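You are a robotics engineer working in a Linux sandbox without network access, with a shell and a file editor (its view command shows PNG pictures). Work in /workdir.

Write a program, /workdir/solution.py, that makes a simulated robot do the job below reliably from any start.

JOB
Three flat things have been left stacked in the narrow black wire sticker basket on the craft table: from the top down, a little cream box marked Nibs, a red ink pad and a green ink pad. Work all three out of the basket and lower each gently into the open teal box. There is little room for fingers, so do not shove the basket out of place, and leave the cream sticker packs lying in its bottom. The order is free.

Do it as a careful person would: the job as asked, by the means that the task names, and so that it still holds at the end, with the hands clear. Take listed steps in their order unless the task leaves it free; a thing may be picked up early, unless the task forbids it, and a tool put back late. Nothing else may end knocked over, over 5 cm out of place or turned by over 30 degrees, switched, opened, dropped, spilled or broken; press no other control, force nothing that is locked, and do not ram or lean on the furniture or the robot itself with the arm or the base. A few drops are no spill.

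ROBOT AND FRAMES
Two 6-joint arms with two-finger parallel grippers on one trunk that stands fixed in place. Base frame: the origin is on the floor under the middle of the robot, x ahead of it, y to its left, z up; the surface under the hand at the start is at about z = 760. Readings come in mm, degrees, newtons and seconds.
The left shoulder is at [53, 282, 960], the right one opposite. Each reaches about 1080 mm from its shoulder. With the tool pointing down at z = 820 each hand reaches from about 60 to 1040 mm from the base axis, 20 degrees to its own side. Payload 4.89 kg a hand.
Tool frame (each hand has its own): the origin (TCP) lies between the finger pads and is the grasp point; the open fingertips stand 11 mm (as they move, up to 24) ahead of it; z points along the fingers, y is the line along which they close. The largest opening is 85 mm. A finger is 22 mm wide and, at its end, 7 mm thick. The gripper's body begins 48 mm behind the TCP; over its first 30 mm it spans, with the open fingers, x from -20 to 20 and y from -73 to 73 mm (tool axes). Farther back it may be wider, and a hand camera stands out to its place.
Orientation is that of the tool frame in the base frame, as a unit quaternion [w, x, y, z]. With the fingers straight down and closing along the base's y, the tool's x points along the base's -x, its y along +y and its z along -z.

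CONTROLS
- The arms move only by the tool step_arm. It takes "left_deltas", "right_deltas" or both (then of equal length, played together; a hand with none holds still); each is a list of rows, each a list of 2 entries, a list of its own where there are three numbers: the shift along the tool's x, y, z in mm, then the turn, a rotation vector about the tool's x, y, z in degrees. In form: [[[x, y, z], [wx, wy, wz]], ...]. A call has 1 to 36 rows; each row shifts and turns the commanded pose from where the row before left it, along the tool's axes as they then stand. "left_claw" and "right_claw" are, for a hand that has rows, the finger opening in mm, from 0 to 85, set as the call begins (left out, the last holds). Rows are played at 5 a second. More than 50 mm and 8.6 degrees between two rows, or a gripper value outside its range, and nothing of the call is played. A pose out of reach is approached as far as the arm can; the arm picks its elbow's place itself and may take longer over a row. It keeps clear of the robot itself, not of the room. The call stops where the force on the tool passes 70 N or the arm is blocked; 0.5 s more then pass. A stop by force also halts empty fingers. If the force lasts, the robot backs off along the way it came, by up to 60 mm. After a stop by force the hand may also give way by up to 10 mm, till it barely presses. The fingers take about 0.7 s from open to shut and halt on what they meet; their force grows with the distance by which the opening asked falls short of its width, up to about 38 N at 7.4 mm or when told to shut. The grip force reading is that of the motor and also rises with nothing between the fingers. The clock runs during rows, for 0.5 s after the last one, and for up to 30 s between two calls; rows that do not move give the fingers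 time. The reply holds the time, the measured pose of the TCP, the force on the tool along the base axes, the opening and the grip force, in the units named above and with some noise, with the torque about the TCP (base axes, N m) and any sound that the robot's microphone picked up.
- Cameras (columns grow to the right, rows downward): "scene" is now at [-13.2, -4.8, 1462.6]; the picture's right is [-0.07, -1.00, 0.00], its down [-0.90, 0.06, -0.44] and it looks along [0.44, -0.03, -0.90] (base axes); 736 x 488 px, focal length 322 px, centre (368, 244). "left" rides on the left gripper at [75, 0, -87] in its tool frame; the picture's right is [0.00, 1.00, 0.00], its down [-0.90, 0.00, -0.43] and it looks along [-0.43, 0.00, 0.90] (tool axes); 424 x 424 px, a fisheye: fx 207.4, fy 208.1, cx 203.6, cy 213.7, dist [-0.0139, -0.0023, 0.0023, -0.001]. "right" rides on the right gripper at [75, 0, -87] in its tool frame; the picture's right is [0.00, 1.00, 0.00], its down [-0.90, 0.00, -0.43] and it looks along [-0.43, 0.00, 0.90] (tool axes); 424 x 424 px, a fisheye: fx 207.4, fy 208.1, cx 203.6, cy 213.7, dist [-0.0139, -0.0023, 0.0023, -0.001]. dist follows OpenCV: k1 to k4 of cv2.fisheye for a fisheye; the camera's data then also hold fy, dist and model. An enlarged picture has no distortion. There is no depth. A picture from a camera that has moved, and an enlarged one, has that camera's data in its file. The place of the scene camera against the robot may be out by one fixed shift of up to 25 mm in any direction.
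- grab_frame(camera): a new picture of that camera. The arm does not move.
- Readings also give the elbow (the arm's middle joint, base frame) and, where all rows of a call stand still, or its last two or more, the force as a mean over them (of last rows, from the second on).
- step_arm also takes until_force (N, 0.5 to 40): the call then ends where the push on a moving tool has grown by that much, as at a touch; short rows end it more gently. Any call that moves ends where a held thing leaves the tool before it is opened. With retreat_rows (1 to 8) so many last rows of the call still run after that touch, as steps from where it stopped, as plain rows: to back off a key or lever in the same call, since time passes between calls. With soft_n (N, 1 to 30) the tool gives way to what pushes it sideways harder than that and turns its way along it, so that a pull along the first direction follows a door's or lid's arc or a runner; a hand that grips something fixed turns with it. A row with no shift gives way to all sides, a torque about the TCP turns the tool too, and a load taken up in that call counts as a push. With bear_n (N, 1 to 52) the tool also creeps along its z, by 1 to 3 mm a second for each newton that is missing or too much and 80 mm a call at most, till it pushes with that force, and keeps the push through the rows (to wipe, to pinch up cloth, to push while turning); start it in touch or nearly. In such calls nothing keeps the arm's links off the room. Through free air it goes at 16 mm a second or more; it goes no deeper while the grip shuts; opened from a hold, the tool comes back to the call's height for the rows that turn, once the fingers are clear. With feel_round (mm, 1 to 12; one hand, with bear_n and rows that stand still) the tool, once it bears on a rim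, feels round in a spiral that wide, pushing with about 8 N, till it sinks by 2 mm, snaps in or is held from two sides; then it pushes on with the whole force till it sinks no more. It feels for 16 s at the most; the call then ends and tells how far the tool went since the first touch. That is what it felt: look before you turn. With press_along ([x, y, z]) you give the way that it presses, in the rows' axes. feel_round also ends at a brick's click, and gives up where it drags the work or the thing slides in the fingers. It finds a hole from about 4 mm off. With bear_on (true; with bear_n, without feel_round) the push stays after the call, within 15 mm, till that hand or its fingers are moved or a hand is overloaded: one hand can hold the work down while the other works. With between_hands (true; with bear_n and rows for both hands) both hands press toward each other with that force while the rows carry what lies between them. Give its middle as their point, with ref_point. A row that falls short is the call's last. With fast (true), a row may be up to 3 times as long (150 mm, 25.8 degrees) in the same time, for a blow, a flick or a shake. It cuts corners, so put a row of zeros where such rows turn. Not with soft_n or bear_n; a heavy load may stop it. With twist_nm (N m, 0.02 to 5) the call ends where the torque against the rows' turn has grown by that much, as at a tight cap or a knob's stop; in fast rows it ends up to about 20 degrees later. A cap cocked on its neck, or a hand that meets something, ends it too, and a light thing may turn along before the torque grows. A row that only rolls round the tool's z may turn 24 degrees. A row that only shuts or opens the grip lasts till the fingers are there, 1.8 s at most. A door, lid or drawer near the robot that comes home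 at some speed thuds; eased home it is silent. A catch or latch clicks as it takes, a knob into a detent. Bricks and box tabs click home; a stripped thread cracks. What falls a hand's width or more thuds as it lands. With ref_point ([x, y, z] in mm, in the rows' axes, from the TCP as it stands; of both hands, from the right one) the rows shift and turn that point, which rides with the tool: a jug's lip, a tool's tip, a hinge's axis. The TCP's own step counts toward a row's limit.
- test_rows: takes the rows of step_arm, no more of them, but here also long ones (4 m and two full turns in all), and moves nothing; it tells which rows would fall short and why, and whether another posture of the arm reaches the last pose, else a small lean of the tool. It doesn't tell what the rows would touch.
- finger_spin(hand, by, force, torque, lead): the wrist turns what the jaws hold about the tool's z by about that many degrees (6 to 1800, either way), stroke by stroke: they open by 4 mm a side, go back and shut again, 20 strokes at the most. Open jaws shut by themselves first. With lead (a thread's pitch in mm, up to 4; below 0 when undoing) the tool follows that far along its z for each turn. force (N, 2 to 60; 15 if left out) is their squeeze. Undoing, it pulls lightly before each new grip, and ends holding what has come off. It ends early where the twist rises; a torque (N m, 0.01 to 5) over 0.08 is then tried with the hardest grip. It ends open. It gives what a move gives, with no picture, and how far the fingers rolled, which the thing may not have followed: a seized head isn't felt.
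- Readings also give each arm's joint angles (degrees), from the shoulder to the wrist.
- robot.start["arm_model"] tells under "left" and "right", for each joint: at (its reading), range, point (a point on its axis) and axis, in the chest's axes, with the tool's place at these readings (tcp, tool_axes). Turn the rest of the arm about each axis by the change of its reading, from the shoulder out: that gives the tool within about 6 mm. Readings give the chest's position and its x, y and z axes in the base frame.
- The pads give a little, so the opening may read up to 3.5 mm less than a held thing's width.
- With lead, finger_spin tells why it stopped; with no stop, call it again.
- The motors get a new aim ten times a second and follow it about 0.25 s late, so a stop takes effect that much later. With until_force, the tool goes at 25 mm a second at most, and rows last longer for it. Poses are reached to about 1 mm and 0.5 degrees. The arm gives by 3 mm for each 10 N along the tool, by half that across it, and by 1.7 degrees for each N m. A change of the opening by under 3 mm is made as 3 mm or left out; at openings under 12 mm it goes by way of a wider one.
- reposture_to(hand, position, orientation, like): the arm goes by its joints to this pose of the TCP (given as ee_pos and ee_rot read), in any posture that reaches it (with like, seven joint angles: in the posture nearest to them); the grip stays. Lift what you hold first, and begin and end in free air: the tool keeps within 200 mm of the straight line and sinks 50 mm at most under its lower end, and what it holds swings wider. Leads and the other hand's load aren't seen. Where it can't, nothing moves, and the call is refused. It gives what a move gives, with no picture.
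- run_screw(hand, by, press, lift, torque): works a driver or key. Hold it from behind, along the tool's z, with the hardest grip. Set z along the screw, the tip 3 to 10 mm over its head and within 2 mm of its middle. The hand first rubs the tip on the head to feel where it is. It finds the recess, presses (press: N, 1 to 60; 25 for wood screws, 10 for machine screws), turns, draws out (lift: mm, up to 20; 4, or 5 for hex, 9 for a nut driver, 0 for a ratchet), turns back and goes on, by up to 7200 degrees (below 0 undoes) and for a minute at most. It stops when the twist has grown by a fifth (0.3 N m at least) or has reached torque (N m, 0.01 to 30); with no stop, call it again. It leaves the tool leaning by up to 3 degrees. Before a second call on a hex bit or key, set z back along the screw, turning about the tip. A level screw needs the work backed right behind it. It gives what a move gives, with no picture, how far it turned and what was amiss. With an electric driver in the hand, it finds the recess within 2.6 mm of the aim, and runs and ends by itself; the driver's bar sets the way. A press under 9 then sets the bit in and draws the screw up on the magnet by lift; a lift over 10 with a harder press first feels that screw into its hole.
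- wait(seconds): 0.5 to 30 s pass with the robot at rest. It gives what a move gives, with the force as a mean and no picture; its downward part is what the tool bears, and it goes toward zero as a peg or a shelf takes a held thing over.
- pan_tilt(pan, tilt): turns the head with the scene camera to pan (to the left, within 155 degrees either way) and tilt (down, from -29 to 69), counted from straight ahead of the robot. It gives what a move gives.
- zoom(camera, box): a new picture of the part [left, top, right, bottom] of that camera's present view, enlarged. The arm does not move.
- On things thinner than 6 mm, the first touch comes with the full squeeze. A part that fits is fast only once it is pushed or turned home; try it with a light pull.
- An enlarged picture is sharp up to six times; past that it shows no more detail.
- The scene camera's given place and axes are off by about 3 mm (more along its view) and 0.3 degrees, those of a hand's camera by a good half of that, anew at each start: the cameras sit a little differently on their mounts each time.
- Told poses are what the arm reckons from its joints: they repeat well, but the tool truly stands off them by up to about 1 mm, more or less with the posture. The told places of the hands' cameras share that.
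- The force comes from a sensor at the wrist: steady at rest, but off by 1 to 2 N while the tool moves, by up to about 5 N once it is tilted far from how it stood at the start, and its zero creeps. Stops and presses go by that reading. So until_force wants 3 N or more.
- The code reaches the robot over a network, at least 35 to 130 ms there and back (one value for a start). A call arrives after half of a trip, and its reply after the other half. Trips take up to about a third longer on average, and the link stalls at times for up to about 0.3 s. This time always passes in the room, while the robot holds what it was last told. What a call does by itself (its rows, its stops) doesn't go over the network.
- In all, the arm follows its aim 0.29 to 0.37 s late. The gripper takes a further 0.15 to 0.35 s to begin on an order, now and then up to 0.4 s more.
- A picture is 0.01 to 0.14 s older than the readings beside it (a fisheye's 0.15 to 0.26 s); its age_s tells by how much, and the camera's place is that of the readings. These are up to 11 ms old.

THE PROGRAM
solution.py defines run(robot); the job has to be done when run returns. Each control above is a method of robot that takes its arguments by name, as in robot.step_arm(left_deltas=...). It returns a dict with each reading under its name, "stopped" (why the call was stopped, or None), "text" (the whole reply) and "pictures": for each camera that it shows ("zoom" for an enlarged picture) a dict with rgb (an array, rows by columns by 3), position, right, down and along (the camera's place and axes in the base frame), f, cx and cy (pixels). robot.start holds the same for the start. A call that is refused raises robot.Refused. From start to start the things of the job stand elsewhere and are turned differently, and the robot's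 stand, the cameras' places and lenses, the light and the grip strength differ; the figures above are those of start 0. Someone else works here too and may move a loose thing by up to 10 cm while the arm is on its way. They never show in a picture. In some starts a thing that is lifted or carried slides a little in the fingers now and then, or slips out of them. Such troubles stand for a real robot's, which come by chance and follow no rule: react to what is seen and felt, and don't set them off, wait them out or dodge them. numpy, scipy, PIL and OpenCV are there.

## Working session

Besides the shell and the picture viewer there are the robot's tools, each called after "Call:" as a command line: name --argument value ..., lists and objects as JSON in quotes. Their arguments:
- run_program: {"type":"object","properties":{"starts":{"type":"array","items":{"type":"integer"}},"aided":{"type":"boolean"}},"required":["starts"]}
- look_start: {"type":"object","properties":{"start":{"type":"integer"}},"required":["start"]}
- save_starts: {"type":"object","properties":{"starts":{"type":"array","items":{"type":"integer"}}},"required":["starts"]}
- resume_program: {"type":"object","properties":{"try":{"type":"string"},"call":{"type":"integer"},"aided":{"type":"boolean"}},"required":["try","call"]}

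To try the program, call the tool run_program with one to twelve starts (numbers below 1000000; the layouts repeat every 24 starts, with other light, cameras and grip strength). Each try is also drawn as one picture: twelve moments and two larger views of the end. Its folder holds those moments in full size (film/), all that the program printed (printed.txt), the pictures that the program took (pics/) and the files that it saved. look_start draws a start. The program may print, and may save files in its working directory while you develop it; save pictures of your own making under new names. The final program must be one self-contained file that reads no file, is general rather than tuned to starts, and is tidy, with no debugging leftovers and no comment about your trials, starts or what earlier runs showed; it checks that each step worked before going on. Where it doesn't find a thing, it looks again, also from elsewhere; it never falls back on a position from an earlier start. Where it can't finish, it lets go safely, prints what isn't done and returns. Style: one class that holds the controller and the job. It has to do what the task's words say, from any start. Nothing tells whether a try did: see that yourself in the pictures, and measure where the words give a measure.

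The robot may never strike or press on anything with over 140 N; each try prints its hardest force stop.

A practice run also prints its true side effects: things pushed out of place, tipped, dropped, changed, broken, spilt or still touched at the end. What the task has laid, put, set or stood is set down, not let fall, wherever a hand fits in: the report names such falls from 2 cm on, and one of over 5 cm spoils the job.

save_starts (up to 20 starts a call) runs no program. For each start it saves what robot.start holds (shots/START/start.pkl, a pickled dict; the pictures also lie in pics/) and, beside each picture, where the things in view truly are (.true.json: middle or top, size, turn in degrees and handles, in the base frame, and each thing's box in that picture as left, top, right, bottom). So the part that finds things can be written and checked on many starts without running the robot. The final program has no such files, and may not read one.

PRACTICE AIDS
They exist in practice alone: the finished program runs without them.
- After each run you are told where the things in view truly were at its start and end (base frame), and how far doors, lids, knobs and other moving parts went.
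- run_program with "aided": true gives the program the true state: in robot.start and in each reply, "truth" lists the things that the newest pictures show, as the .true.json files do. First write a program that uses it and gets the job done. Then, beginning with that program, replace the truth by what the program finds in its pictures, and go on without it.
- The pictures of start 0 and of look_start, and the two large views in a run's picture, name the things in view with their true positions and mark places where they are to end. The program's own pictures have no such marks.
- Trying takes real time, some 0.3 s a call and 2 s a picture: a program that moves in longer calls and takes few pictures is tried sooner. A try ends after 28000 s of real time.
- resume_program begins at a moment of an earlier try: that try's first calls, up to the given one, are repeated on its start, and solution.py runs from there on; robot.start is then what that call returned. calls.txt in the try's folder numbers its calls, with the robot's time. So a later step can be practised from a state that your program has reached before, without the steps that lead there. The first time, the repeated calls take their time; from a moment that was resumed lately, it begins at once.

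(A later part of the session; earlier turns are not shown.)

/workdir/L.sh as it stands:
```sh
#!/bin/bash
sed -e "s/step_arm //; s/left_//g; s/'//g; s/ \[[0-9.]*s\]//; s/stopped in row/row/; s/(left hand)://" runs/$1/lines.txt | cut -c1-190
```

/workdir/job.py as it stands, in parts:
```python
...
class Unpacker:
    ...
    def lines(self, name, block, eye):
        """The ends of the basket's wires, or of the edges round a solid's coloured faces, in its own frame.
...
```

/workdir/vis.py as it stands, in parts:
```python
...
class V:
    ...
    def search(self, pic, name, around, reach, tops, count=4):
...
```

Call:
run_program --starts '[120,121,122,123,124,125,126,127,128,129,130,131]' --aided true

```text
start 120: the program ran to its end; ended at 143 s after 93 calls; force stops 0; side effects: none; picture: runs/044_start120/film.png
truly, at the start (base frame, mm): tin of nibs middle [370.0, 180.0, 830.0], turned 90.0 degrees; open gift box middle [449.0, -156.0, 800.0], turned 177.0 degrees; red ink pad middle [370.0, 180.0, 814.0], turned -180.0 degrees; green ink pad middle [370.0, 180.0, 799.0], turned -180.0 degrees; corner rounder lever middle [404.0, -354.0, 1082.0], turned to -0.0 degrees (shut 0.0, open 82.0); sage notebook middle [620.0, 179.0, 864.0], turned 128.0 degrees; thick notebook middle [655.0, 15.0, 877.0], turned 100.0 degrees; sage notebook middle [610.0, 171.0, 864.0], turned 128.0 degrees; corner rounder ram middle [422.0, -400.0, 987.0], slid to -0.0 (shut 0.0, open 70.0); sage notebook middle [600.0, 164.0, 864.0], turned 128.0 degrees; corner rounder die middle [422.0, -400.0, 872.0], slid to -0.0 (shut 0.0, open 34.0); memo pad middle [750.0, -340.0, 764.0], turned 86.0 degrees; box of push pins middle [510.0, 210.0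, 787.0], turned 95.0 degrees; wire easel middle [611.0, 172.0, 825.0], turned 128.0 degrees; corner rounder middle [419.0, -400.0, 869.0], turned 90.0 degrees; memo pad middle [760.0, -450.0, 764.0], turned 89.0 degrees
truly, at the end (base frame, mm): tin of nibs middle [449.0, -158.0, 772.0], turned 16.0 degrees; open gift box middle [449.0, -156.0, 800.0], turned 177.0 degrees; red ink pad middle [450.0, -157.0, 787.0], turned 105.0 degrees; green ink pad middle [449.0, -156.0, 802.0], turned 105.0 degrees; thick notebook middle [655.0, 15.0, 877.0], turned 100.0 degrees; corner rounder lever middle [404.0, -354.0, 1082.0], turned to -0.0 degrees (shut 0.0, open 82.0); corner rounder ram middle [422.0, -400.0, 987.0], slid to -0.0 (shut 0.0, open 70.0); sage notebook middle [600.0, 164.0, 864.0], turned 128.0 degrees; corner rounder die middle [422.0, -400.0, 872.0], slid to -0.0 (shut 0.0, open 34.0); eyelet setter lever middle [394.0, -584.0, 1068.0], turned to -0.0 degrees (shut 0.0, open 82.0); sage notebook middle [610.0, 171.0, 864.0], turned 128.0 degrees; sage notebook middle [620.0, 179.0, 864.0], turned 128.0 degrees; wire basket middle [375.0, 176.0, 795.0], turned 90.0 degrees; sticker pack middle [375.0, 176.0, 785.0], turned 90.0 degrees; sticker pack middle [375.0, 176.0, 771.0], turned 88.0 degrees; corner rounder middle [419.0, -400.0, 869.0], turned 90.0 degrees
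truly, parts that move: corner rounder lever turns from 0 (shut) to 82 (open) degrees: -0 at the start, -0 to -0 on the way, -0 at the end; corner rounder ram slides from 0 (shut) to 70 (open) mm: -0 at the start, -0 to -0 on the way, -0 at the end; corner rounder die slides from 0 (shut) to 34 (open) mm: -0 at the start, -0 to -0 on the way, -0 at the end; eyelet setter lever turns from 0 (shut) to 82 (open) degrees: -0 at the start, -0 to -0 on the way, -0 at the end; eyelet setter ram slides from 0 (shut) to 70 (open) mm: -0 at the start, -0 to -0 on the way, -0 at the end; eyelet setter die slides from 0 (shut) to 34 (open) mm: -0 at the start, -0 to -0 on the way, -0 at the end
All three things lie in the teal box.
t 142.9 | t | r | g

start 121: the program ran to its end; ended at 133 s after 93 calls; force stops 0; side effects: none; picture: runs/044_start121/film.png
truly, at the start (base frame, mm): tin of nibs middle [370.0, 130.0, 830.0], turned 90.0 degrees; open gift box middle [422.0, -86.0, 800.0], turned -94.0 degrees; red ink pad middle [370.0, 130.0, 814.0], turned -180.0 degrees; green ink pad middle [370.0, 130.0, 799.0], turned -180.0 degrees; thick notebook middle [655.0, -35.0, 877.0], turned 100.0 degrees; corner rounder lever middle [404.0, -404.0, 1082.0], turned to -0.0 degrees (shut 0.0, open 82.0); sage notebook middle [620.0, 129.0, 864.0], turned 128.0 degrees; sage notebook middle [610.0, 121.0, 864.0], turned 128.0 degrees; sage notebook middle [600.0, 114.0, 864.0], turned 128.0 degrees; corner rounder ram middle [422.0, -450.0, 987.0], slid to -0.0 (shut 0.0, open 70.0); box of push pins middle [510.0, 160.0, 787.0], turned 95.0 degrees; wire easel middle [611.0, 122.0, 825.0], turned 128.0 degrees; corner rounder die middle [422.0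, -450.0, 872.0], slid to -0.0 (shut 0.0, open 34.0); corner rounder middle [419.0, -450.0, 869.0], turned 90.0 degrees; floral planner middle [808.0, 336.0, 650.0], turned 174.0 degrees; floral planner middle [810.0, 356.0, 650.0], turned 174.0 degrees
truly, at the end (base frame, mm): tin of nibs middle [422.0, -91.0, 772.0], turned 15.0 degrees; open gift box middle [422.0, -86.0, 800.0], turned -94.0 degrees; red ink pad middle [421.0, -88.0, 787.0], turned 105.0 degrees; green ink pad middle [421.0, -87.0, 802.0], turned 105.0 degrees; sage notebook middle [600.0, 114.0, 864.0], turned 128.0 degrees; wire basket middle [375.0, 125.0, 795.0], turned 90.0 degrees; thick notebook middle [655.0, -35.0, 877.0], turned 100.0 degrees; sticker pack middle [375.0, 126.0, 785.0], turned 90.0 degrees; sage notebook middle [610.0, 121.0, 864.0], turned 128.0 degrees; sticker pack middle [375.0, 126.0, 771.0], turned 88.0 degrees; sage notebook middle [620.0, 129.0, 864.0], turned 128.0 degrees; box of push pins middle [510.0, 160.0, 787.0], turned 95.0 degrees; corner rounder lever middle [404.0, -404.0, 1082.0], turned to -0.0 degrees (shut 0.0, open 82.0); wire easel middle [611.0, 122.0, 825.0], turned 128.0 degrees; corner rounder ram middle [422.0, -450.0, 987.0], slid to -0.0 (shut 0.0, open 70.0); eyelet setter lever middle [394.0, -634.0, 1068.0], turned to -0.0 degrees (shut 0.0, open 82.0)
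truly, parts that move: corner rounder lever turns from 0 (shut) to 82 (open) degrees: -0 at the start, -0 to -0 on the way, -0 at the end; corner rounder ram slides from 0 (shut) to 70 (open) mm: -0 at the start, -0 to -0 on the way, -0 at the end; corner rounder die slides from 0 (shut) to 34 (open) mm: -0 at the start, -0 to -0 on the way, -0 at the end; eyelet setter lever turns from 0 (shut) to 82 (open) degrees: -0 at the start, -0 to -0 on the way, -0 at the end; eyelet setter ram slides from 0 (shut) to 70 (open) mm: -0 at the start, -0 to -0 on the way, -0 at the end
All three things lie in the teal box.
t 132.5 | t | r | g

start 122: the program ran to its end; ended at 133 s after 94 calls; force stops 0; side effects: none; picture: runs/044_start122/film.png
truly, at the start (base frame, mm): tin of nibs middle [370.0, 180.0, 830.0], turned 90.0 degrees; open gift box middle [459.0, -132.0, 800.0], turned 170.0 degrees; red ink pad middle [370.0, 180.0, 814.0], turned -180.0 degrees; green ink pad middle [370.0, 180.0, 799.0], turned -180.0 degrees; corner rounder lever middle [404.0, -354.0, 1082.0], turned to -0.0 degrees (shut 0.0, open 82.0); sage notebook middle [620.0, 179.0, 864.0], turned 128.0 degrees; sage notebook middle [610.0, 171.0, 864.0], turned 128.0 degrees; sage notebook middle [600.0, 164.0, 864.0], turned 128.0 degrees; thick notebook middle [655.0, 15.0, 877.0], turned 100.0 degrees; corner rounder ram middle [422.0, -400.0, 987.0], slid to -0.0 (shut 0.0, open 70.0); box of push pins middle [510.0, 210.0, 787.0], turned 95.0 degrees; corner rounder die middle [422.0, -400.0, 872.0], slid to -0.0 (shut 0.0, open 34.0); wire easel middle [611.0, 172.0, 825.0], turned 128.0 degrees; corner rounder middle [419.0, -400.0, 869.0], turned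 90.0 degrees; memo pad middle [750.0, -340.0, 764.0], turned 86.0 degrees; wire basket middle [375.0, 175.0, 795.0], turned 90.0 degrees
truly, at the end (base frame, mm): tin of nibs middle [460.0, -135.0, 772.0], turned 15.0 degrees; open gift box middle [459.0, -132.0, 800.0], turned 170.0 degrees; red ink pad middle [461.0, -135.0, 787.0], turned 105.0 degrees; green ink pad middle [459.0, -135.0, 802.0], turned 105.0 degrees; thick notebook middle [655.0, 15.0, 877.0], turned 100.0 degrees; corner rounder lever middle [404.0, -354.0, 1082.0], turned to -0.0 degrees (shut 0.0, open 82.0); sage notebook middle [600.0, 164.0, 864.0], turned 128.0 degrees; sage notebook middle [610.0, 171.0, 864.0], turned 128.0 degrees; sage notebook middle [620.0, 179.0, 864.0], turned 128.0 degrees; corner rounder ram middle [422.0, -400.0, 987.0], slid to -0.0 (shut 0.0, open 70.0); eyelet setter lever middle [394.0, -584.0, 1068.0], turned to -0.0 degrees (shut 0.0, open 82.0); wire basket middle [375.0, 175.0, 795.0], turned 90.0 degrees; sticker pack middle [375.0, 175.0, 785.0], turned 90.0 degrees; sticker pack middle [375.0, 175.0, 771.0], turned 88.0 degrees; box of push pins middle [510.0, 210.0, 787.0], turned 95.0 degrees; corner rounder die middle [422.0, -400.0, 872.0], slid to -0.0 (shut 0.0, open 34.0)
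truly, parts that move: corner rounder lever turns from 0 (shut) to 82 (open) degrees: -0 at the start, -0 to -0 on the way, -0 at the end; corner rounder ram slides from 0 (shut) to 70 (open) mm: -0 at the start, -0 to -0 on the way, -0 at the end; corner rounder die slides from 0 (shut) to 34 (open) mm: -0 at the start, -0 to -0 on the way, -0 at the end; eyelet setter lever turns from 0 (shut) to 82 (open) degrees: -0 at the start, -0 to -0 on the way, -0 at the end; eyelet setter ram slides from 0 (shut) to 70 (open) mm: -0 at the start, -0 to -0 on the way, -0 at the end
All three things lie in the teal box.
t 133.0 | t | r | g

start 123: the program ran to its end; ended at 164 s after 114 calls; force stops 0; side effects: none; picture: runs/044_start123/film.png
truly, at the start (base frame, mm): tin of nibs middle [320.0, 130.0, 830.0], turned 90.0 degrees; open gift box middle [412.0, -163.0, 800.0], turned 90.0 degrees; red ink pad middle [320.0, 130.0, 814.0], turned -180.0 degrees; green ink pad middle [320.0, 130.0, 799.0], turned -180.0 degrees; thick notebook middle [605.0, -35.0, 877.0], turned 100.0 degrees; sage notebook middle [570.0, 129.0, 864.0], turned 128.0 degrees; corner rounder lever middle [354.0, -404.0, 1082.0], turned to -0.0 degrees (shut 0.0, open 82.0); sage notebook middle [560.0, 121.0, 864.0], turned 128.0 degrees; sage notebook middle [550.0, 114.0, 864.0], turned 128.0 degrees; corner rounder ram middle [372.0, -450.0, 987.0], slid to -0.0 (shut 0.0, open 70.0); box of push pins middle [460.0, 160.0, 787.0], turned 95.0 degrees; wire easel middle [561.0, 122.0, 825.0], turned 128.0 degrees; corner rounder die middle [372.0, -450.0, 872.0], slid to -0.0 (shut 0.0, open 34.0); memo pad middle [700.0, -390.0, 764.0], turned 86.0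 degrees
truly, at the end (base frame, mm): tin of nibs middle [415.0, -164.0, 772.0], turned 15.0 degrees; open gift box middle [412.0, -163.0, 800.0], turned 90.0 degrees; red ink pad middle [410.0, -164.0, 787.0], turned 105.0 degrees; green ink pad middle [411.0, -163.0, 802.0], turned 105.0 degrees; thick notebook middle [605.0, -35.0, 877.0], turned 100.0 degrees; sage notebook middle [550.0, 114.0, 864.0], turned 128.0 degrees; sage notebook middle [560.0, 121.0, 864.0], turned 128.0 degrees; sage notebook middle [570.0, 129.0, 864.0], turned 128.0 degrees; corner rounder lever middle [354.0, -404.0, 1082.0], turned to -0.0 degrees (shut 0.0, open 82.0); wire basket middle [325.0, 127.0, 795.0], turned 90.0 degrees; sticker pack middle [326.0, 129.0, 785.0], turned 90.0 degrees; sticker pack middle [325.0, 129.0, 771.0], turned 88.0 degrees; box of push pins middle [460.0, 160.0, 787.0], turned 95.0 degrees; wire easel middle [561.0, 122.0, 825.0], turned 128.0 degrees; corner rounder ram middle [372.0, -450.0, 987.0], slid to -0.0 (shut 0.0, open 70.0); corner rounder die middle [372.0, -450.0, 872.0], slid to -0.0 (shut 0.0, open 34.0)
truly, parts that move: corner rounder lever turns from 0 (shut) to 82 (open) degrees: -0 at the start, -0 to -0 on the way, -0 at the end; corner rounder ram slides from 0 (shut) to 70 (open) mm: -0 at the start, -0 to -0 on the way, -0 at the end; corner rounder die slides from 0 (shut) to 34 (open) mm: -0 at the start, -0 to -0 on the way, -0 at the end; eyelet setter lever turns from 0 (shut) to 82 (open) degrees: -0 at the start, -0 to -0 on the way, -0 at the end
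red ink pad: it slipped from the fingers; looking again
All three things lie in the teal box.
t 163.5 | t slide6@873 | r LEFT@[317. 131. 873.] | r slide10@873 | g slide5@873

start 124: the program ran to its end; ended at 169 s after 113 calls; force stops 0; side effects: red pad was dropped, not set down; red ink pad was let fall 6 cm into its place; picture: runs/044_start124/film.png
truly, at the start (base frame, mm): tin of nibs middle [370.0, 80.0, 830.0], turned 90.0 degrees; open gift box middle [393.0, -173.0, 800.0], turned -68.0 degrees; red ink pad middle [370.0, 80.0, 814.0], turned -180.0 degrees; green ink pad middle [370.0, 80.0, 799.0], turned -180.0 degrees; corner rounder lever middle [404.0, -454.0, 1082.0], turned to -0.0 degrees (shut 0.0, open 82.0); corner rounder ram middle [422.0, -500.0, 987.0], slid to -0.0 (shut 0.0, open 70.0); sage notebook middle [620.0, 79.0, 864.0], turned 128.0 degrees; thick notebook middle [655.0, -85.0, 877.0], turned 100.0 degrees; sage notebook middle [610.0, 71.0, 864.0], turned 128.0 degrees; sage notebook middle [600.0, 64.0, 864.0], turned 128.0 degrees; corner rounder die middle [423.0, -500.0, 872.0], slid to -0.0 (shut 0.0, open 34.0); box of push pins middle [510.0, 110.0, 787.0], turned 95.0 degrees; memo pad middle [750.0, -440.0, 764.0], turned 86.0 degrees; wire easel middle [610.0, 72.0, 825.0], turned 128.0 degrees; corner rounder middle [419.0, -500.0, 869.0], turned 90.0 degrees; wire basket middle [375.0, 75.0, 795.0], turned 90.0 degrees
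truly, at the end (base frame, mm): tin of nibs middle [396.0, -175.0, 772.0], turned -1.0 degrees; open gift box middle [393.0, -173.0, 800.0], turned -68.0 degrees; red ink pad middle [393.0, -172.0, 787.0], turned -90.0 degrees; green ink pad middle [392.0, -173.0, 802.0], turned -90.0 degrees; wire basket middle [375.0, 76.0, 795.0], turned 90.0 degrees; sticker pack middle [375.0, 76.0, 785.0], turned 90.0 degrees; thick notebook middle [655.0, -85.0, 877.0], turned 100.0 degrees; corner rounder lever middle [404.0, -454.0, 1082.0], turned to -0.0 degrees (shut 0.0, open 82.0); sticker pack middle [375.0, 77.0, 771.0], turned 87.0 degrees; sage notebook middle [600.0, 64.0, 864.0], turned 128.0 degrees; sage notebook middle [610.0, 71.0, 864.0], turned 128.0 degrees; sage notebook middle [620.0, 79.0, 864.0], turned 128.0 degrees; box of push pins middle [510.0, 110.0, 787.0], turned 95.0 degrees; corner rounder ram middle [422.0, -500.0, 987.0], slid to -0.0 (shut 0.0, open 70.0); wire easel middle [610.0, 72.0, 825.0], turned 128.0 degrees; eyelet setter lever middle [395.0, -684.0, 1068.0], turned to -0.0 degrees (shut 0.0, open 82.0)
truly, parts that move: corner rounder lever turns from 0 (shut) to 82 (open) degrees: -0 at the start, -0 to -0 on the way, -0 at the end; corner rounder ram slides from 0 (shut) to 70 (open) mm: -0 at the start, -0 to -0 on the way, -0 at the end; corner rounder die slides from 0 (shut) to 34 (open) mm: -0 at the start, -0 to -0 on the way, -0 at the end; eyelet setter lever turns from 0 (shut) to 82 (open) degrees: -0 at the start, -0 to -0 on the way, -0 at the end
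red ink pad: it slipped from the fingers; looking again
All three things lie in the teal box.
t 168.5 | t | r LEFT@[ 391. -173.  874.] | r | g

start 125: the program ran to its end; ended at 136 s after 94 calls; force stops 0; side effects: none; picture: runs/044_start125/film.png
truly, at the start (base frame, mm): tin of nibs middle [320.0, 130.0, 830.0], turned 90.0 degrees; open gift box middle [350.0, -90.0, 800.0], turned 30.0 degrees; red ink pad middle [320.0, 130.0, 814.0], turned -180.0 degrees; green ink pad middle [320.0, 130.0, 799.0], turned -180.0 degrees; thick notebook middle [605.0, -35.0, 877.0], turned 100.0 degrees; sage notebook middle [570.0, 129.0, 864.0], turned 128.0 degrees; sage notebook middle [560.0, 121.0, 864.0], turned 128.0 degrees; sage notebook middle [550.0, 114.0, 864.0], turned 128.0 degrees; corner rounder lever middle [354.0, -404.0, 1082.0], turned to -0.0 degrees (shut 0.0, open 82.0); box of push pins middle [460.0, 160.0, 787.0], turned 95.0 degrees; corner rounder ram middle [372.0, -450.0, 987.0], slid to -0.0 (shut 0.0, open 70.0); wire easel middle [561.0, 122.0, 825.0], turned 128.0 degrees; wire basket middle [325.0, 125.0, 795.0], turned 90.0 degrees; sticker pack middle [325.0, 125.0, 785.0], turned 90.0 degrees; sticker pack middle [325.0, 125.0, 771.0], turned 88.0 degrees; corner rounder die middle [372.0, -450.0, 872.0], slid to -0.0 (shut 0.0, open 34.0)
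truly, at the end (base frame, mm): tin of nibs middle [349.0, -91.0, 772.0], turned 0.0 degrees; open gift box middle [350.0, -90.0, 800.0], turned 30.0 degrees; red ink pad middle [348.0, -89.0, 787.0], turned 90.0 degrees; green ink pad middle [349.0, -89.0, 802.0], turned 90.0 degrees; wire basket middle [325.0, 129.0, 795.0], turned 90.0 degrees; sticker pack middle [325.0, 131.0, 785.0], turned 90.0 degrees; sage notebook middle [550.0, 114.0, 864.0], turned 128.0 degrees; sticker pack middle [325.0, 131.0, 771.0], turned 88.0 degrees; thick notebook middle [605.0, -35.0, 877.0], turned 100.0 degrees; sage notebook middle [560.0, 121.0, 864.0], turned 128.0 degrees; sage notebook middle [570.0, 129.0, 864.0], turned 128.0 degrees; box of push pins middle [460.0, 160.0, 787.0], turned 95.0 degrees; corner rounder lever middle [354.0, -404.0, 1082.0], turned to -0.0 degrees (shut 0.0, open 82.0); wire easel middle [561.0, 122.0, 825.0], turned 128.0 degrees; corner rounder ram middle [372.0, -450.0, 987.0], slid to -0.0 (shut 0.0, open 70.0); eyelet setter lever middle [344.0, -634.0, 1068.0], turned to -0.0 degrees (shut 0.0, open 82.0)
truly, parts that move: corner rounder lever turns from 0 (shut) to 82 (open) degrees: -0 at the start, -0 to -0 on the way, -0 at the end; corner rounder ram slides from 0 (shut) to 70 (open) mm: -0 at the start, -0 to -0 on the way, -0 at the end; corner rounder die slides from 0 (shut) to 34 (open) mm: -0 at the start, -0 to -0 on the way, -0 at the end; eyelet setter lever turns from 0 (shut) to 82 (open) degrees: -0 at the start, -0 to -0 on the way, -0 at the end
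All three things lie in the teal box.
t 135.7 | t | r slide6@872 | g slide5@873

start 126: the program ran to its end; ended at 205 s after 144 calls; force stops 0; side effects: none; picture: runs/044_start126/film.png
truly, at the start (base frame, mm): tin of nibs middle [320.0, 130.0, 830.0], turned 90.0 degrees; open gift box middle [452.0, -147.0, 800.0], turned 16.0 degrees; red ink pad middle [320.0, 130.0, 814.0], turned -180.0 degrees; green ink pad middle [320.0, 130.0, 799.0], turned -180.0 degrees; sage notebook middle [570.0, 129.0, 864.0], turned 128.0 degrees; sage notebook middle [560.0, 121.0, 864.0], turned 128.0 degrees; sage notebook middle [550.0, 114.0, 864.0], turned 128.0 degrees; corner rounder lever middle [354.0, -404.0, 1082.0], turned to -0.0 degrees (shut 0.0, open 82.0); corner rounder ram middle [372.0, -450.0, 987.0], slid to -0.0 (shut 0.0, open 70.0); wire easel middle [561.0, 122.0, 825.0], turned 128.0 degrees; thick notebook middle [605.0, -35.0, 877.0], turned 100.0 degrees; box of push pins middle [460.0, 160.0, 787.0], turned 95.0 degrees; corner rounder die middle [372.0, -450.0, 872.0], slid to -0.0 (shut 0.0, open 34.0); memo pad middle [700.0, -390.0, 764.0], turned 86.0 degrees; corner rounder middle [369.0, -450.0, 869.0], turned 90.0 degrees; wire basket middle [325.0, 125.0, 795.0], turned 90.0 degrees
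truly, at the end (base frame, mm): tin of nibs middle [451.0, -148.0, 772.0], turned 30.0 degrees; open gift box middle [452.0, -147.0, 800.0], turned 16.0 degrees; red ink pad middle [452.0, -146.0, 787.0], turned 120.0 degrees; green ink pad middle [453.0, -145.0, 802.0], turned 120.0 degrees; thick notebook middle [605.0, -35.0, 877.0], turned 100.0 degrees; sage notebook middle [550.0, 114.0, 864.0], turned 128.0 degrees; sage notebook middle [560.0, 121.0, 864.0], turned 128.0 degrees; sage notebook middle [570.0, 129.0, 864.0], turned 128.0 degrees; wire easel middle [561.0, 122.0, 825.0], turned 128.0 degrees; box of push pins middle [460.0, 160.0, 787.0], turned 95.0 degrees; wire basket middle [325.0, 134.0, 795.0], turned 90.0 degrees; sticker pack middle [326.0, 137.0, 785.0], turned 91.0 degrees; corner rounder lever middle [354.0, -404.0, 1082.0], turned to -0.0 degrees (shut 0.0, open 82.0); sticker pack middle [326.0, 137.0, 771.0], turned 88.0 degrees; corner rounder ram middle [372.0, -450.0, 987.0], slid to -0.0 (shut 0.0, open 70.0); eyelet setter lever middle [344.0, -634.0, 1068.0], turned to -0.0 degrees (shut 0.0, open 82.0)
truly, parts that move: corner rounder lever turns from 0 (shut) to 82 (open) degrees: -0 at the start, -0 to -0 on the way, -0 at the end; corner rounder ram slides from 0 (shut) to 70 (open) mm: -0 at the start, -0 to -0 on the way, -0 at the end; corner rounder die slides from 0 (shut) to 34 (open) mm: -0 at the start, -0 to -0 on the way, -0 at the end; eyelet setter lever turns from 0 (shut) to 82 (open) degrees: -0 at the start, -0 to -0 on the way, -0 at the end
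green ink pad: it slipped from the fingers; looking again
green ink pad: a finger met something on the way down; looking again
green ink pad: it slipped from the fingers; looking again
All three things lie in the teal box.
t 204.5 | t | r | g LEFT@[318. 135. 874.] | g LEFT@[341. 138. 877.] | g

start 127: the program ran to its end; ended at 135 s after 92 calls; force stops 0; side effects: none; picture: runs/044_start127/film.png
truly, at the start (base frame, mm): tin of nibs middle [320.0, 130.0, 830.0], turned 90.0 degrees; open gift box middle [422.0, -175.0, 800.0], turned -145.0 degrees; red ink pad middle [320.0, 130.0, 814.0], turned -180.0 degrees; green ink pad middle [320.0, 130.0, 799.0], turned -180.0 degrees; corner rounder lever middle [354.0, -404.0, 1082.0], turned to -0.0 degrees (shut 0.0, open 82.0); sage notebook middle [570.0, 129.0, 864.0], turned 128.0 degrees; sage notebook middle [560.0, 121.0, 864.0], turned 128.0 degrees; sage notebook middle [550.0, 114.0, 864.0], turned 128.0 degrees; thick notebook middle [605.0, -35.0, 877.0], turned 100.0 degrees; corner rounder ram middle [372.0, -450.0, 987.0], slid to -0.0 (shut 0.0, open 70.0); box of push pins middle [460.0, 160.0, 787.0], turned 95.0 degrees; wire easel middle [561.0, 122.0, 825.0], turned 128.0 degrees; corner rounder die middle [372.0, -450.0, 872.0], slid to -0.0 (shut 0.0, open 34.0); wire basket middle [325.0, 125.0, 795.0], turned 90.0 degrees; sticker pack middle [325.0, 125.0, 785.0], turned 90.0 degrees; sticker pack middle [325.0, 125.0, 771.0], turned 88.0 degrees
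truly, at the end (base frame, mm): tin of nibs middle [416.0, -177.0, 772.0], turned 15.0 degrees; open gift box middle [422.0, -175.0, 800.0], turned -145.0 degrees; red ink pad middle [421.0, -178.0, 787.0], turned 105.0 degrees; green ink pad middle [422.0, -176.0, 802.0], turned 105.0 degrees; thick notebook middle [605.0, -35.0, 877.0], turned 100.0 degrees; sage notebook middle [550.0, 114.0, 864.0], turned 128.0 degrees; sage notebook middle [560.0, 121.0, 864.0], turned 128.0 degrees; corner rounder lever middle [354.0, -404.0, 1082.0], turned to -0.0 degrees (shut 0.0, open 82.0); sage notebook middle [570.0, 129.0, 864.0], turned 128.0 degrees; wire basket middle [325.0, 126.0, 795.0], turned 90.0 degrees; sticker pack middle [326.0, 127.0, 785.0], turned 90.0 degrees; corner rounder ram middle [372.0, -450.0, 987.0], slid to -0.0 (shut 0.0, open 70.0); sticker pack middle [326.0, 127.0, 771.0], turned 88.0 degrees; box of push pins middle [460.0, 160.0, 787.0], turned 95.0 degrees; wire easel middle [561.0, 122.0, 825.0], turned 128.0 degrees; corner rounder die middle [372.0, -450.0, 872.0], slid to -0.0 (shut 0.0, open 34.0)
truly, parts that move: corner rounder lever turns from 0 (shut) to 82 (open) degrees: -0 at the start, -0 to -0 on the way, -0 at the end; corner rounder ram slides from 0 (shut) to 70 (open) mm: -0 at the start, -0 to -0 on the way, -0 at the end; corner rounder die slides from 0 (shut) to 34 (open) mm: -0 at the start, -0 to -0 on the way, -0 at the end; eyelet setter lever turns from 0 (shut) to 82 (open) degrees: -0 at the start, -0 to -0 on the way, -0 at the end
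All three things lie in the teal box.
t 134.6 | t | r | g

start 128: the program ran to its end; ended at 139 s after 93 calls; force stops 0; side effects: none; picture: runs/044_start128/film.png
truly, at the start (base frame, mm): tin of nibs middle [320.0, 130.0, 830.0], turned 90.0 degrees; open gift box middle [437.0, -229.0, 800.0], turned -119.0 degrees; red ink pad middle [320.0, 130.0, 814.0], turned -180.0 degrees; green ink pad middle [320.0, 130.0, 799.0], turned -180.0 degrees; corner rounder lever middle [354.0, -404.0, 1082.0], turned to -0.0 degrees (shut 0.0, open 82.0); sage notebook middle [570.0, 129.0, 864.0], turned 128.0 degrees; sage notebook middle [560.0, 121.0, 864.0], turned 128.0 degrees; sage notebook middle [550.0, 114.0, 864.0], turned 128.0 degrees; corner rounder ram middle [372.0, -450.0, 987.0], slid to -0.0 (shut 0.0, open 70.0); wire easel middle [561.0, 122.0, 825.0], turned 128.0 degrees; thick notebook middle [605.0, -35.0, 877.0], turned 100.0 degrees; box of push pins middle [460.0, 160.0, 787.0], turned 95.0 degrees; corner rounder die middle [372.0, -450.0, 872.0], slid to -0.0 (shut 0.0, open 34.0); floral planner middle [753.0, 298.0, 650.0], turned 174.0 degrees; floral planner middle [756.0, 317.0, 650.0], turned 174.0 degrees; floral planner middle [758.0, 336.0, 650.0], turned 174.0 degrees
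truly, at the end (base frame, mm): tin of nibs middle [437.0, -231.0, 772.0], turned 15.0 degrees; open gift box middle [437.0, -229.0, 800.0], turned -119.0 degrees; red ink pad middle [437.0, -231.0, 787.0], turned 105.0 degrees; green ink pad middle [437.0, -230.0, 802.0], turned 105.0 degrees; thick notebook middle [605.0, -35.0, 877.0], turned 100.0 degrees; corner rounder lever middle [354.0, -404.0, 1082.0], turned to -0.0 degrees (shut 0.0, open 82.0); corner rounder ram middle [372.0, -450.0, 987.0], slid to -0.0 (shut 0.0, open 70.0); corner rounder die middle [372.0, -450.0, 872.0], slid to -0.0 (shut 0.0, open 34.0); sage notebook middle [550.0, 114.0, 864.0], turned 128.0 degrees; sage notebook middle [560.0, 121.0, 864.0], turned 128.0 degrees; sage notebook middle [570.0, 129.0, 864.0], turned 128.0 degrees; corner rounder middle [369.0, -450.0, 869.0], turned 90.0 degrees; wire basket middle [325.0, 126.0, 795.0], turned 90.0 degrees; sticker pack middle [325.0, 128.0, 785.0], turned 90.0 degrees; wire easel middle [561.0, 122.0, 825.0], turned 128.0 degrees; sticker pack middle [325.0, 128.0, 771.0], turned 88.0 degrees
truly, parts that move: corner rounder lever turns from 0 (shut) to 82 (open) degrees: -0 at the start, -0 to -0 on the way, -0 at the end; corner rounder ram slides from 0 (shut) to 70 (open) mm: -0 at the start, -0 to -0 on the way, -0 at the end; corner rounder die slides from 0 (shut) to 34 (open) mm: -0 at the start, -0 to -0 on the way, -0 at the end; eyelet setter lever turns from 0 (shut) to 82 (open) degrees: -0 at the start, -0 to -0 on the way, -0 at the end; eyelet setter ram slides from 0 (shut) to 70 (open) mm: -0 at the start, -0 to -0 on the way, -0 at the end; eyelet setter die slides from 0 (shut) to 34 (open) mm: -0 at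 the start, -0 to -0 on the way, -0 at the end
All three things lie in the teal box.
t 139.1 | t | r | g

start 129: the program ran to its end; ended at 138 s after 93 calls; force stops 0; side effects: none; picture: runs/044_start129/film.png
truly, at the start (base frame, mm): tin of nibs middle [320.0, 130.0, 830.0], turned 90.0 degrees; open gift box middle [403.0, -189.0, 800.0], turned -138.0 degrees; red ink pad middle [320.0, 130.0, 814.0], turned -180.0 degrees; green ink pad middle [320.0, 130.0, 799.0], turned -180.0 degrees; corner rounder lever middle [354.0, -404.0, 1082.0], turned to -0.0 degrees (shut 0.0, open 82.0); sage notebook middle [570.0, 129.0, 864.0], turned 128.0 degrees; sage notebook middle [560.0, 121.0, 864.0], turned 128.0 degrees; sage notebook middle [550.0, 114.0, 864.0], turned 128.0 degrees; corner rounder ram middle [372.0, -450.0, 987.0], slid to -0.0 (shut 0.0, open 70.0); corner rounder die middle [372.0, -450.0, 872.0], slid to -0.0 (shut 0.0, open 34.0); thick notebook middle [605.0, -35.0, 877.0], turned 100.0 degrees; wire easel middle [561.0, 122.0, 825.0], turned 128.0 degrees; box of push pins middle [460.0, 160.0, 787.0], turned 95.0 degrees; corner rounder middle [369.0, -450.0, 869.0], turned 90.0 degrees; memo pad middle [700.0, -390.0, 764.0], turned 86.0 degrees; eyelet setter lever middle [344.0, -634.0, 1068.0], turned to -0.0 degrees (shut 0.0, open 82.0)
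truly, at the end (base frame, mm): tin of nibs middle [405.0, -191.0, 772.0], turned 16.0 degrees; open gift box middle [403.0, -189.0, 800.0], turned -138.0 degrees; red ink pad middle [404.0, -189.0, 787.0], turned 105.0 degrees; green ink pad middle [402.0, -189.0, 802.0], turned 105.0 degrees; thick notebook middle [605.0, -35.0, 877.0], turned 100.0 degrees; corner rounder lever middle [354.0, -404.0, 1082.0], turned to -0.0 degrees (shut 0.0, open 82.0); sage notebook middle [550.0, 114.0, 864.0], turned 128.0 degrees; sage notebook middle [560.0, 121.0, 864.0], turned 128.0 degrees; corner rounder ram middle [372.0, -450.0, 987.0], slid to -0.0 (shut 0.0, open 70.0); sage notebook middle [570.0, 129.0, 864.0], turned 128.0 degrees; wire basket middle [325.0, 127.0, 795.0], turned 90.0 degrees; sticker pack middle [325.0, 128.0, 785.0], turned 90.0 degrees; sticker pack middle [325.0, 128.0, 771.0], turned 87.0 degrees; corner rounder die middle [372.0, -450.0, 872.0], slid to -0.0 (shut 0.0, open 34.0); box of push pins middle [460.0, 160.0, 787.0], turned 95.0 degrees; wire easel middle [561.0, 122.0, 825.0], turned 128.0 degrees
truly, parts that move: corner rounder lever turns from 0 (shut) to 82 (open) degrees: -0 at the start, -0 to -0 on the way, -0 at the end; corner rounder ram slides from 0 (shut) to 70 (open) mm: -0 at the start, -0 to -0 on the way, -0 at the end; corner rounder die slides from 0 (shut) to 34 (open) mm: -0 at the start, -0 to -0 on the way, -0 at the end; eyelet setter lever turns from 0 (shut) to 82 (open) degrees: -0 at the start, -0 to -0 on the way, -0 at the end
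All three things lie in the teal box.
t 138.4 | t | r | g

start 130: the program ran to its end; ended at 137 s after 92 calls; force stops 0; side effects: none; picture: runs/044_start130/film.png
truly, at the start (base frame, mm): tin of nibs middle [320.0, 130.0, 830.0], turned 90.0 degrees; open gift box middle [402.0, -86.0, 800.0], turned 21.0 degrees; red ink pad middle [320.0, 130.0, 814.0], turned -180.0 degrees; green ink pad middle [320.0, 130.0, 799.0], turned -180.0 degrees; thick notebook middle [605.0, -35.0, 877.0], turned 100.0 degrees; sage notebook middle [550.0, 114.0, 864.0], turned 128.0 degrees; corner rounder lever middle [354.0, -404.0, 1082.0], turned to -0.0 degrees (shut 0.0, open 82.0); sage notebook middle [560.0, 121.0, 864.0], turned 128.0 degrees; sage notebook middle [570.0, 129.0, 864.0], turned 128.0 degrees; corner rounder ram middle [372.0, -450.0, 987.0], slid to -0.0 (shut 0.0, open 70.0); wire easel middle [561.0, 122.0, 825.0], turned 128.0 degrees; corner rounder die middle [372.0, -450.0, 872.0], slid to -0.0 (shut 0.0, open 34.0); box of push pins middle [460.0, 160.0, 787.0], turned 95.0 degrees; memo pad middle [700.0, -390.0, 764.0], turned 86.0 degrees; wire basket middle [325.0, 125.0, 795.0], turned 90.0 degrees; corner rounder middle [369.0, -450.0, 869.0], turned 90.0 degrees
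truly, at the end (base frame, mm): tin of nibs middle [402.0, -90.0, 772.0], turned 15.0 degrees; open gift box middle [402.0, -86.0, 800.0], turned 21.0 degrees; red ink pad middle [401.0, -88.0, 787.0], turned 105.0 degrees; green ink pad middle [401.0, -87.0, 802.0], turned 106.0 degrees; thick notebook middle [605.0, -35.0, 877.0], turned 100.0 degrees; sage notebook middle [550.0, 114.0, 864.0], turned 128.0 degrees; sage notebook middle [560.0, 121.0, 864.0], turned 128.0 degrees; sage notebook middle [570.0, 129.0, 864.0], turned 128.0 degrees; wire basket middle [325.0, 126.0, 795.0], turned 90.0 degrees; sticker pack middle [325.0, 128.0, 785.0], turned 90.0 degrees; sticker pack middle [325.0, 128.0, 771.0], turned 87.0 degrees; box of push pins middle [460.0, 160.0, 787.0], turned 95.0 degrees; wire easel middle [561.0, 122.0, 825.0], turned 128.0 degrees; corner rounder lever middle [354.0, -404.0, 1082.0], turned to -0.0 degrees (shut 0.0, open 82.0); corner rounder ram middle [372.0, -450.0, 987.0], slid to -0.0 (shut 0.0, open 70.0); eyelet setter lever middle [344.0, -634.0, 1068.0], turned to -0.0 degrees (shut 0.0, open 82.0)
truly, parts that move: corner rounder lever turns from 0 (shut) to 82 (open) degrees: -0 at the start, -0 to -0 on the way, -0 at the end; corner rounder ram slides from 0 (shut) to 70 (open) mm: -0 at the start, -0 to -0 on the way, -0 at the end; corner rounder die slides from 0 (shut) to 34 (open) mm: -0 at the start, -0 to -0 on the way, -0 at the end; eyelet setter lever turns from 0 (shut) to 82 (open) degrees: -0 at the start, -0 to -0 on the way, -0 at the end
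All three things lie in the teal box.
t 137.4 | t | r | g

start 131: the program ran to its end; ended at 129 s after 92 calls; force stops 0; side effects: none; picture: runs/044_start131/film.png
truly, at the start (base frame, mm): tin of nibs middle [370.0, 130.0, 830.0], turned 90.0 degrees; open gift box middle [410.0, -109.0, 800.0], turned -98.0 degrees; red ink pad middle [370.0, 130.0, 814.0], turned -180.0 degrees; green ink pad middle [370.0, 130.0, 799.0], turned -180.0 degrees; corner rounder lever middle [404.0, -404.0, 1082.0], turned to -0.0 degrees (shut 0.0, open 82.0); thick notebook middle [655.0, -35.0, 877.0], turned 100.0 degrees; corner rounder ram middle [422.0, -450.0, 987.0], slid to -0.0 (shut 0.0, open 70.0); corner rounder die middle [422.0, -450.0, 872.0], slid to -0.0 (shut 0.0, open 34.0); sage notebook middle [600.0, 114.0, 864.0], turned 128.0 degrees; sage notebook middle [610.0, 121.0, 864.0], turned 128.0 degrees; sage notebook middle [620.0, 129.0, 864.0], turned 128.0 degrees; corner rounder middle [419.0, -450.0, 869.0], turned 90.0 degrees; box of push pins middle [510.0, 160.0, 787.0], turned 95.0 degrees; wire easel middle [611.0, 122.0, 825.0], turned 128.0 degrees; wire basket middle [375.0, 125.0, 795.0], turned 90.0 degrees; sticker pack middle [375.0, 125.0, 785.0], turned 90.0 degrees
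truly, at the end (base frame, mm): tin of nibs middle [409.0, -108.0, 772.0], turned 15.0 degrees; open gift box middle [410.0, -109.0, 800.0], turned -98.0 degrees; red ink pad middle [409.0, -109.0, 787.0], turned 105.0 degrees; green ink pad middle [408.0, -109.0, 802.0], turned 105.0 degrees; thick notebook middle [655.0, -35.0, 877.0], turned 100.0 degrees; wire basket middle [375.0, 128.0, 795.0], turned 90.0 degrees; sticker pack middle [376.0, 131.0, 785.0], turned 90.0 degrees; sage notebook middle [600.0, 114.0, 864.0], turned 128.0 degrees; sticker pack middle [375.0, 131.0, 771.0], turned 88.0 degrees; sage notebook middle [610.0, 121.0, 864.0], turned 128.0 degrees; corner rounder lever middle [404.0, -404.0, 1082.0], turned to -0.0 degrees (shut 0.0, open 82.0); sage notebook middle [620.0, 129.0, 864.0], turned 128.0 degrees; box of push pins middle [510.0, 160.0, 787.0], turned 95.0 degrees; corner rounder ram middle [422.0, -450.0, 987.0], slid to -0.0 (shut 0.0, open 70.0); wire easel middle [611.0, 122.0, 825.0], turned 128.0 degrees; eyelet setter lever middle [394.0, -634.0, 1068.0], turned to -0.0 degrees (shut 0.0, open 82.0)
truly, parts that move: corner rounder lever turns from 0 (shut) to 82 (open) degrees: -0 at the start, -0 to -0 on the way, -0 at the end; corner rounder ram slides from 0 (shut) to 70 (open) mm: -0 at the start, -0 to -0 on the way, -0 at the end; corner rounder die slides from 0 (shut) to 34 (open) mm: -0 at the start, -0 to -0 on the way, -0 at the end; eyelet setter lever turns from 0 (shut) to 82 (open) degrees: -0 at the start, -0 to -0 on the way, -0 at the end; eyelet setter ram slides from 0 (shut) to 70 (open) mm: -0 at the start, -0 to -0 on the way, -0 at the end
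All three things lie in the teal box.
t 129.4 | t | r | g
```

```bash
cd /workdir && ./L.sh 044_start124 | sed -n 72,130p | cut -c1-170
```

```text
  70.5 {deltas: 1} -> [368.4, 80.6, 885.1] F[0.2, 0.0, -0.2] o19.6 g0.1  
  71.4 {deltas: 1} -> [369.6, 81.0, 885.2] F[-0.3, -0.2, -0.5] o19.6 g0.0  
  73.5 {deltas: 3, claw: 82.0} -> [369.6, 81.0, 885.2] F[-0.3, 0.0, -0.6] o82.0 g0.0  
   pic 17
   fit red ink pad = (0.81 B[369.9  79.5 814.1] y-0.1 t0 up[-0. -0.  1.]) 
  76.9 {deltas: 13, until_force: 5} -> [369.9, 81.0, 821.6] F[0.2, 0.1, 0.0] o82.0 g0.0  
  79.3 {deltas: 3, claw: 0.0} -> [369.9, 80.9, 821.8] F[-0.1, -0.2, -0.1] o72.0 g23.6   rel[ 0.1  0.1 -7.8] tilt0
   pick red ink pad = None 
   plan_rest red ink pad = G[ 392.3 -173.7  793.5] y90 z[0. 0. 1.] w72.0 o81.0 
  83.0 {deltas: 14} -> [391.3, -173.1, 874.5] F[0.1, 0.6, -0.1] o58.0 g2.3 row 14  the held  
  84.6 wait {seconds: 1} -> [391.1, -173.1, 874.4] F[-0.1, 0.5, -0.1] o0.0 g16.9  
  85.7 {deltas: 2} -> [390.7, -172.9, 929.7] F[0.3, 0.2, 0.1] o0.0 g17.1  
  88.8 {deltas: 12, claw: 85.0} -> [440.7, -172.5, 930.5] F[0.1, 0.2, 0.0] o85.2 g0.1  
   pic 18
  90.0 {deltas: 2, claw: 85.0} -> [390.4, -233.7, 930.0] F[0.6, 0.0, -0.3] o85.2 g0.0  
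   pic 19
  91.6 {deltas: 4, claw: 85.0} -> [391.3, -107.9, 930.2] F[0.2, -0.1, 0.0] o85.2 g0.1  
   pic 20
   find_thing red ink pad = (B[ 386.7 -182.8  784.8] y83.4 t0 up[-0. -0.  1.] red ink pad) s0.81 T[387, -182, 787] y-97 t0
   find_holder teal box = B[ 393.1 -173.6  802.7] y21.7 t0 up[0. 0. 1.] T[393, -173, 800] y-68 t0
  93.9 {deltas: 2, claw: 20.0} -> [386.4, -182.5, 930.0] F[-0.2, 0.4, 0.0] o19.9 g0.0  
  95.0 {deltas: 2} -> [386.5, -182.8, 879.0] F[-0.2, 0.0, 0.0] o19.9 g0.0  
 100.0 {deltas: 24, until_force: 3} -> [386.7, -183.0, 819.4] F[0.1, 0.4, 1.0] o19.9 g0.0 row 22  the force 
   touch red ink pad = 795.01 
   plan_grip red ink pad = (10.69 G[ 387.9 -172.8  795.8] y83 z[-0.  0.  1.] w72.0 o82.0) 
 101.1 {deltas: 2} -> [386.9, -181.9, 884.5] F[-0.2, 0.3, 0.1] o19.9 g0.0  
 104.0 {deltas: 11} -> [388.2, -172.5, 885.0] F[-0.1, 0.2, 0.0] o19.9 g0.1  
 106.2 {deltas: 3, claw: 82.0} -> [388.2, -172.4, 885.0] F[0.0, 0.0, 0.0] o82.0 g0.1  
   pic 21
   fit red ink pad = (0.9 B[ 386.7 -184.3  787.5] y83.2 t0 up[-0. -0.  1.]) 
 110.6 {deltas: 18, until_force: 5} -> [388.2, -172.4, 794.8] F[-0.1, 0.0, 0.3] o82.0 g0.0  
 112.5 {deltas: 3, claw: 0.0} -> [388.0, -172.3, 796.3] F[-0.8, -0.6, 2.0] o72.0 g23.7   rel[-2.  -9.7 -9.3] tilt0
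   pick red ink pad = None 
   plan_rest red ink pad = G[ 393.4 -163.1  793.3] y90 z[-0. -0.  1.] w72.0 o81.0 
 114.5 {deltas: 6} -> [393.2, -162.1, 874.0] F[0.1, -0.1, -1.0] o72.0 g23.4   rel[-0.2 -9.9 -9. ] tilt0
   pic 22
   find_holder teal box = B[ 392.4 -173.9  802.7] y21.9 t0 up[0. 0. 1.] T[393, -173, 800] y-68 t0
 115.8 {deltas: 2} -> [393.7, -162.5, 820.4] F[0.5, 0.0, -0.9] o72.0 g24.4   rel[-0.7 -9.5 -8.4] tilt0
 117.8 {deltas: 15, until_force: 3.5} -> [393.5, -162.4, 796.0] F[0.4, -0.6, 0.7] o72.0 g23.4 row 7  the force   rel[-0.5 -9.6 -8. ] tilt0
 119.5 {deltas: 3, claw: 81.0} -> [393.5, -162.4, 796.0] F[0.0, 0.0, 0.3] o81.1 g0.1  
 121.0 {deltas: 4} -> [394.2, -162.6, 930.0] F[0.0, 0.0, -0.2] o81.1 g0.0  
 124.1 {deltas: 12, claw: 85.0} -> [442.7, -162.7, 930.3] F[-0.2, -0.1, -0.2] o85.2 g0.0  
   pic 23
 125.5 {deltas: 3, claw: 85.0} -> [394.2, -228.5, 930.0] F[-0.7, 0.4, 0.1] o85.2 g0.1  
   pic 24
 127.1 {deltas: 4, claw: 85.0} -> [393.8, -97.9, 930.2] F[0.3, 0.0, -0.3] o85.2 g0.1  
   pic 25
   find_thing red ink pad = (B[ 392.8 -173.   784.8] y89.7 t0 up[-0.  0.  1.] red ink pad) s0.82 T[393, -172, 787] y-90 t0
   find_holder teal box = B[ 392.6 -173.5  802.7] y21.6 t0 up[0. 0. 1.] T[393, -173, 800] y-68 t0
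 129.3 {deltas: 5, claw: 85.0} -> [426.5, 75.2, 930.1] F[0.3, -0.3, 0.0] o85.2 g0.2  
   pic 26
 130.7 {deltas: 3, claw: 85.0} -> [376.4, 10.1, 930.1] F[0.1, 0.0, 0.0] o85.2 g0.1  
   pic 27
 132.2 {deltas: 4, claw: 85.0} -> [376.2, 140.0, 930.5] F[-0.2, 0.1, 0.2] o85.2 g0.0  
   pic 28
   find_thing green ink pad = (B[370.2  80.5 795.9] y0.1 t0 up[-0. -0.  1.] green ink pad) s0.85 T[370, 81, 799] y180 t0
   find_holder wire basket = B[375.8  75.7 796.7] y0.1 t0 up[0. 0. 1.] T[375, 75, 795] y90 t0
 134.6 {deltas: 2, claw: 20.0} -> [370.9, 79.7, 930.6] F[0.0, 0.3, 0.0] o19.6 g0.0  
 135.7 {deltas: 2} -> [370.6, 79.6, 879.3] F[-0.2, -0.2, -0.1] o19.6 g0.1  
```

```bash
cd /workdir && cat > t14.py <<'EOF'
import re,glob,numpy as np,sys
rows={}
for d in sorted(glob.glob('runs/04[34]_start*')):
    out=[];seen=set()
    L=open(d+'/lines.txt').read().split('\n')
    for i,l in enumerate(L):
        m=re.search(r'find_thing (\w+).*?B\[(.*?)\].*T\[(.*?)\]',l)
        if m and m[1] not in seen:
            seen.add(m[1]); b=np.array(m[2].split(),float); t=np.array(m[3].split(','),float)
            f=next(x for x in L[i:] if x.strip().startswith('fit'))
            b2=np.array(re.search(r'B\[(.*?)\]',f)[1].split(),float)
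            rows.setdefault(m[1],[]).append(np.r_[(b-t)[:2],(b2-t)[:2],t[1]])
            out.append(f"{m[1][0]} {(b-t)[:2].round(1)} {(b2-t)[:2].round(1)} y{t[1]:.0f}")
    print(d[5:],*out)
for k,v in rows.items(): print(k,np.mean(v,0).round(2),np.std(v,0).round(2))
EOF
python t14.py
```

```text
043_start100 N [-1.3  1.2] [-0.9  1. ] y80 r [-1.9  1.5] [-1.6  0.9] y80 g [-1.4  1. ] [-1.4  1. ] y81
043_start101 N [-1.1 -0.4] [-0.6 -0.8] y130 r [-1.6 -0.2] [-1.6 -1. ] y130 g [-0.9 -0.3] [-1.4 -0.8] y130
043_start102 N [-0.5 -0.5] [ 0.9 -0.7] y130 r [-0.7 -0.5] [-0.5 -0.7] y130 g [-0.5 -0.2] [ 0.1 -0.9] y130
043_start103 N [-0.7 -0.9] [ 0.5 -1.7] y130 r [-1.7 -0.7] [-0.7 -1.6] y130 g [-0.9 -0.1] [ 0.2 -1.2] y130
043_start104 N [-2.3  0.1] [-2.   0.3] y130 r [-2.7 -0.2] [-2.9  0.2] y130 g [-2.4  0.1] [-2.8  0.1] y130
043_start105 N [-1.6  0.2] [-0.2  0. ] y130 r [-2.3  1. ] [-1.8  0.5] y130 g [-1.7  1. ] [-1.5  0.5] y130
043_start106 N [0.6 0.3] [-0.1  0.6] y130 r [-0.4  0.4] [0.3 0.1] y130 g [0.3 0.5] [0.  0.4] y130
043_start107 N [ 0.2 -0.9] [-0.3 -0.8] y130 r [-0.2 -0.5] [-0.5 -0.8] y130 g [ 0.  -0.4] [-1.1 -0.9] y130
043_start96 N [0.5 1.5] [-0.1  1.2] y180 r [-0.2  2. ] [-0.2  1.8] y180 g [0. 2.] [1.  1.6] y183
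043_start97 N [1.5 0.6] [2.1 0.3] y130 r [0.8 0.4] [0.6 0.3] y130 g [1.3 1.3] [0.8 1. ] y130
043_start98 N [-0.9 -1.5] [-1.7 -1.4] y180 r [-2.1 -0.8] [-1.2 -1.8] y180 g [-0.5 -0.6] [-0.1 -1.2] y180
043_start99 N [-1.5  1.1] [0.  0.4] y130 r [-2.7  0.6] [-1.8  0.5] y130 g [-2.   1.5] [-2.   0.8] y130
044_start120 N [0.9 0.6] [-0.2  0.4] y180 r [-0.1  0.7] [ 0.4 -0.1] y180 g [0.4 0.9] [1.5 0.4] y180
044_start121 N [-0.9 -1.2] [ 0.2 -1.1] y130 r [-0.9 -0.8] [-1.1 -1. ] y130 g [-0.6 -0.2] [-0.6 -0.5] y129
044_start122 N [-0.4  0. ] [-1.5 -0.2] y180 r [-1.5 -0.1] [-0.8 -0.1] y180 g [-0.5  0.1] [-0.4 -0.4] y180
044_start123 N [-1.1  0.3] [-0.2  0.4] y130 r [-1.8  1.2] [-1.8  0.7] y130 g [-1.9  0.9] [-1.2  0.7] y132
044_start124 N [ 0.4 -0.3] [ 0.4 -0.4] y80 r [-0.1  0.3] [-0.1 -0.5] y80 g [ 0.2 -0.5] [-0.1 -1. ] y81
044_start125 N [-0.2  1.8] [-1.6  1.7] y130 r [-0.8  2.3] [-0.7  1.6] y130 g [-0.3  2.4] [-0.4  2. ] y132
044_start126 N [0.5 2.5] [0.1 2.6] y130 r [-0.5  3.3] [0.4 2.8] y130 g [-0.5  3. ] [-0.5  2.7] y133
044_start127 N [-0.4 -0.2] [0.  0.3] y130 r [-1.7  0.3] [-0.8  0.2] y130 g [-0.7  1.2] [0.1 0.6] y130
044_start128 N [-0.1  1.1] [-1.5  0.7] y130 r [-1.1  1.4] [-0.4  0.7] y130 g [-0.5  1.5] [-1.   0.7] y131
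044_start129 N [0.7 1.5] [0.1 1.3] y130 r [-0.4  1.8] [0.3 1. ] y130 g [1.  1.5] [0.8 1.1] y132
044_start130 N [-1.   1.2] [0.1 0.4] y130 r [-1.9  1.4] [-1.5  0.7] y130 g [-1.2  1.7] [-1.3  1. ] y131
044_start131 N [-0.9  2.1] [-1.3  2. ] y130 r [-1.6  2.4] [-1.5  2.2] y130 g [-0.7  2.1] [-0.2  2. ] y132
Nibs [ -0.4    0.42  -0.33   0.27 134.17] [ 0.9   1.04  0.92  1.04 24.65]
red [ -1.17   0.72  -0.81   0.27 134.17] [ 0.9   1.1   0.88  1.11 24.65]
green [ -0.58   0.85  -0.48   0.4  134.88] [ 0.88  0.99  0.99  1.07 24.64]
```

```bash
cd /workdir && cp job.py solution.py && python -c "import solution" && grep -n "truth\|open(\|pickle" solution.py; awk 'length>120' solution.py | wc -l; md5sum job.py solution.py
```

```text
0
97ac9e63ea63d41d361213e99d2dd74d  job.py
97ac9e63ea63d41d361213e99d2dd74d  solution.py
```

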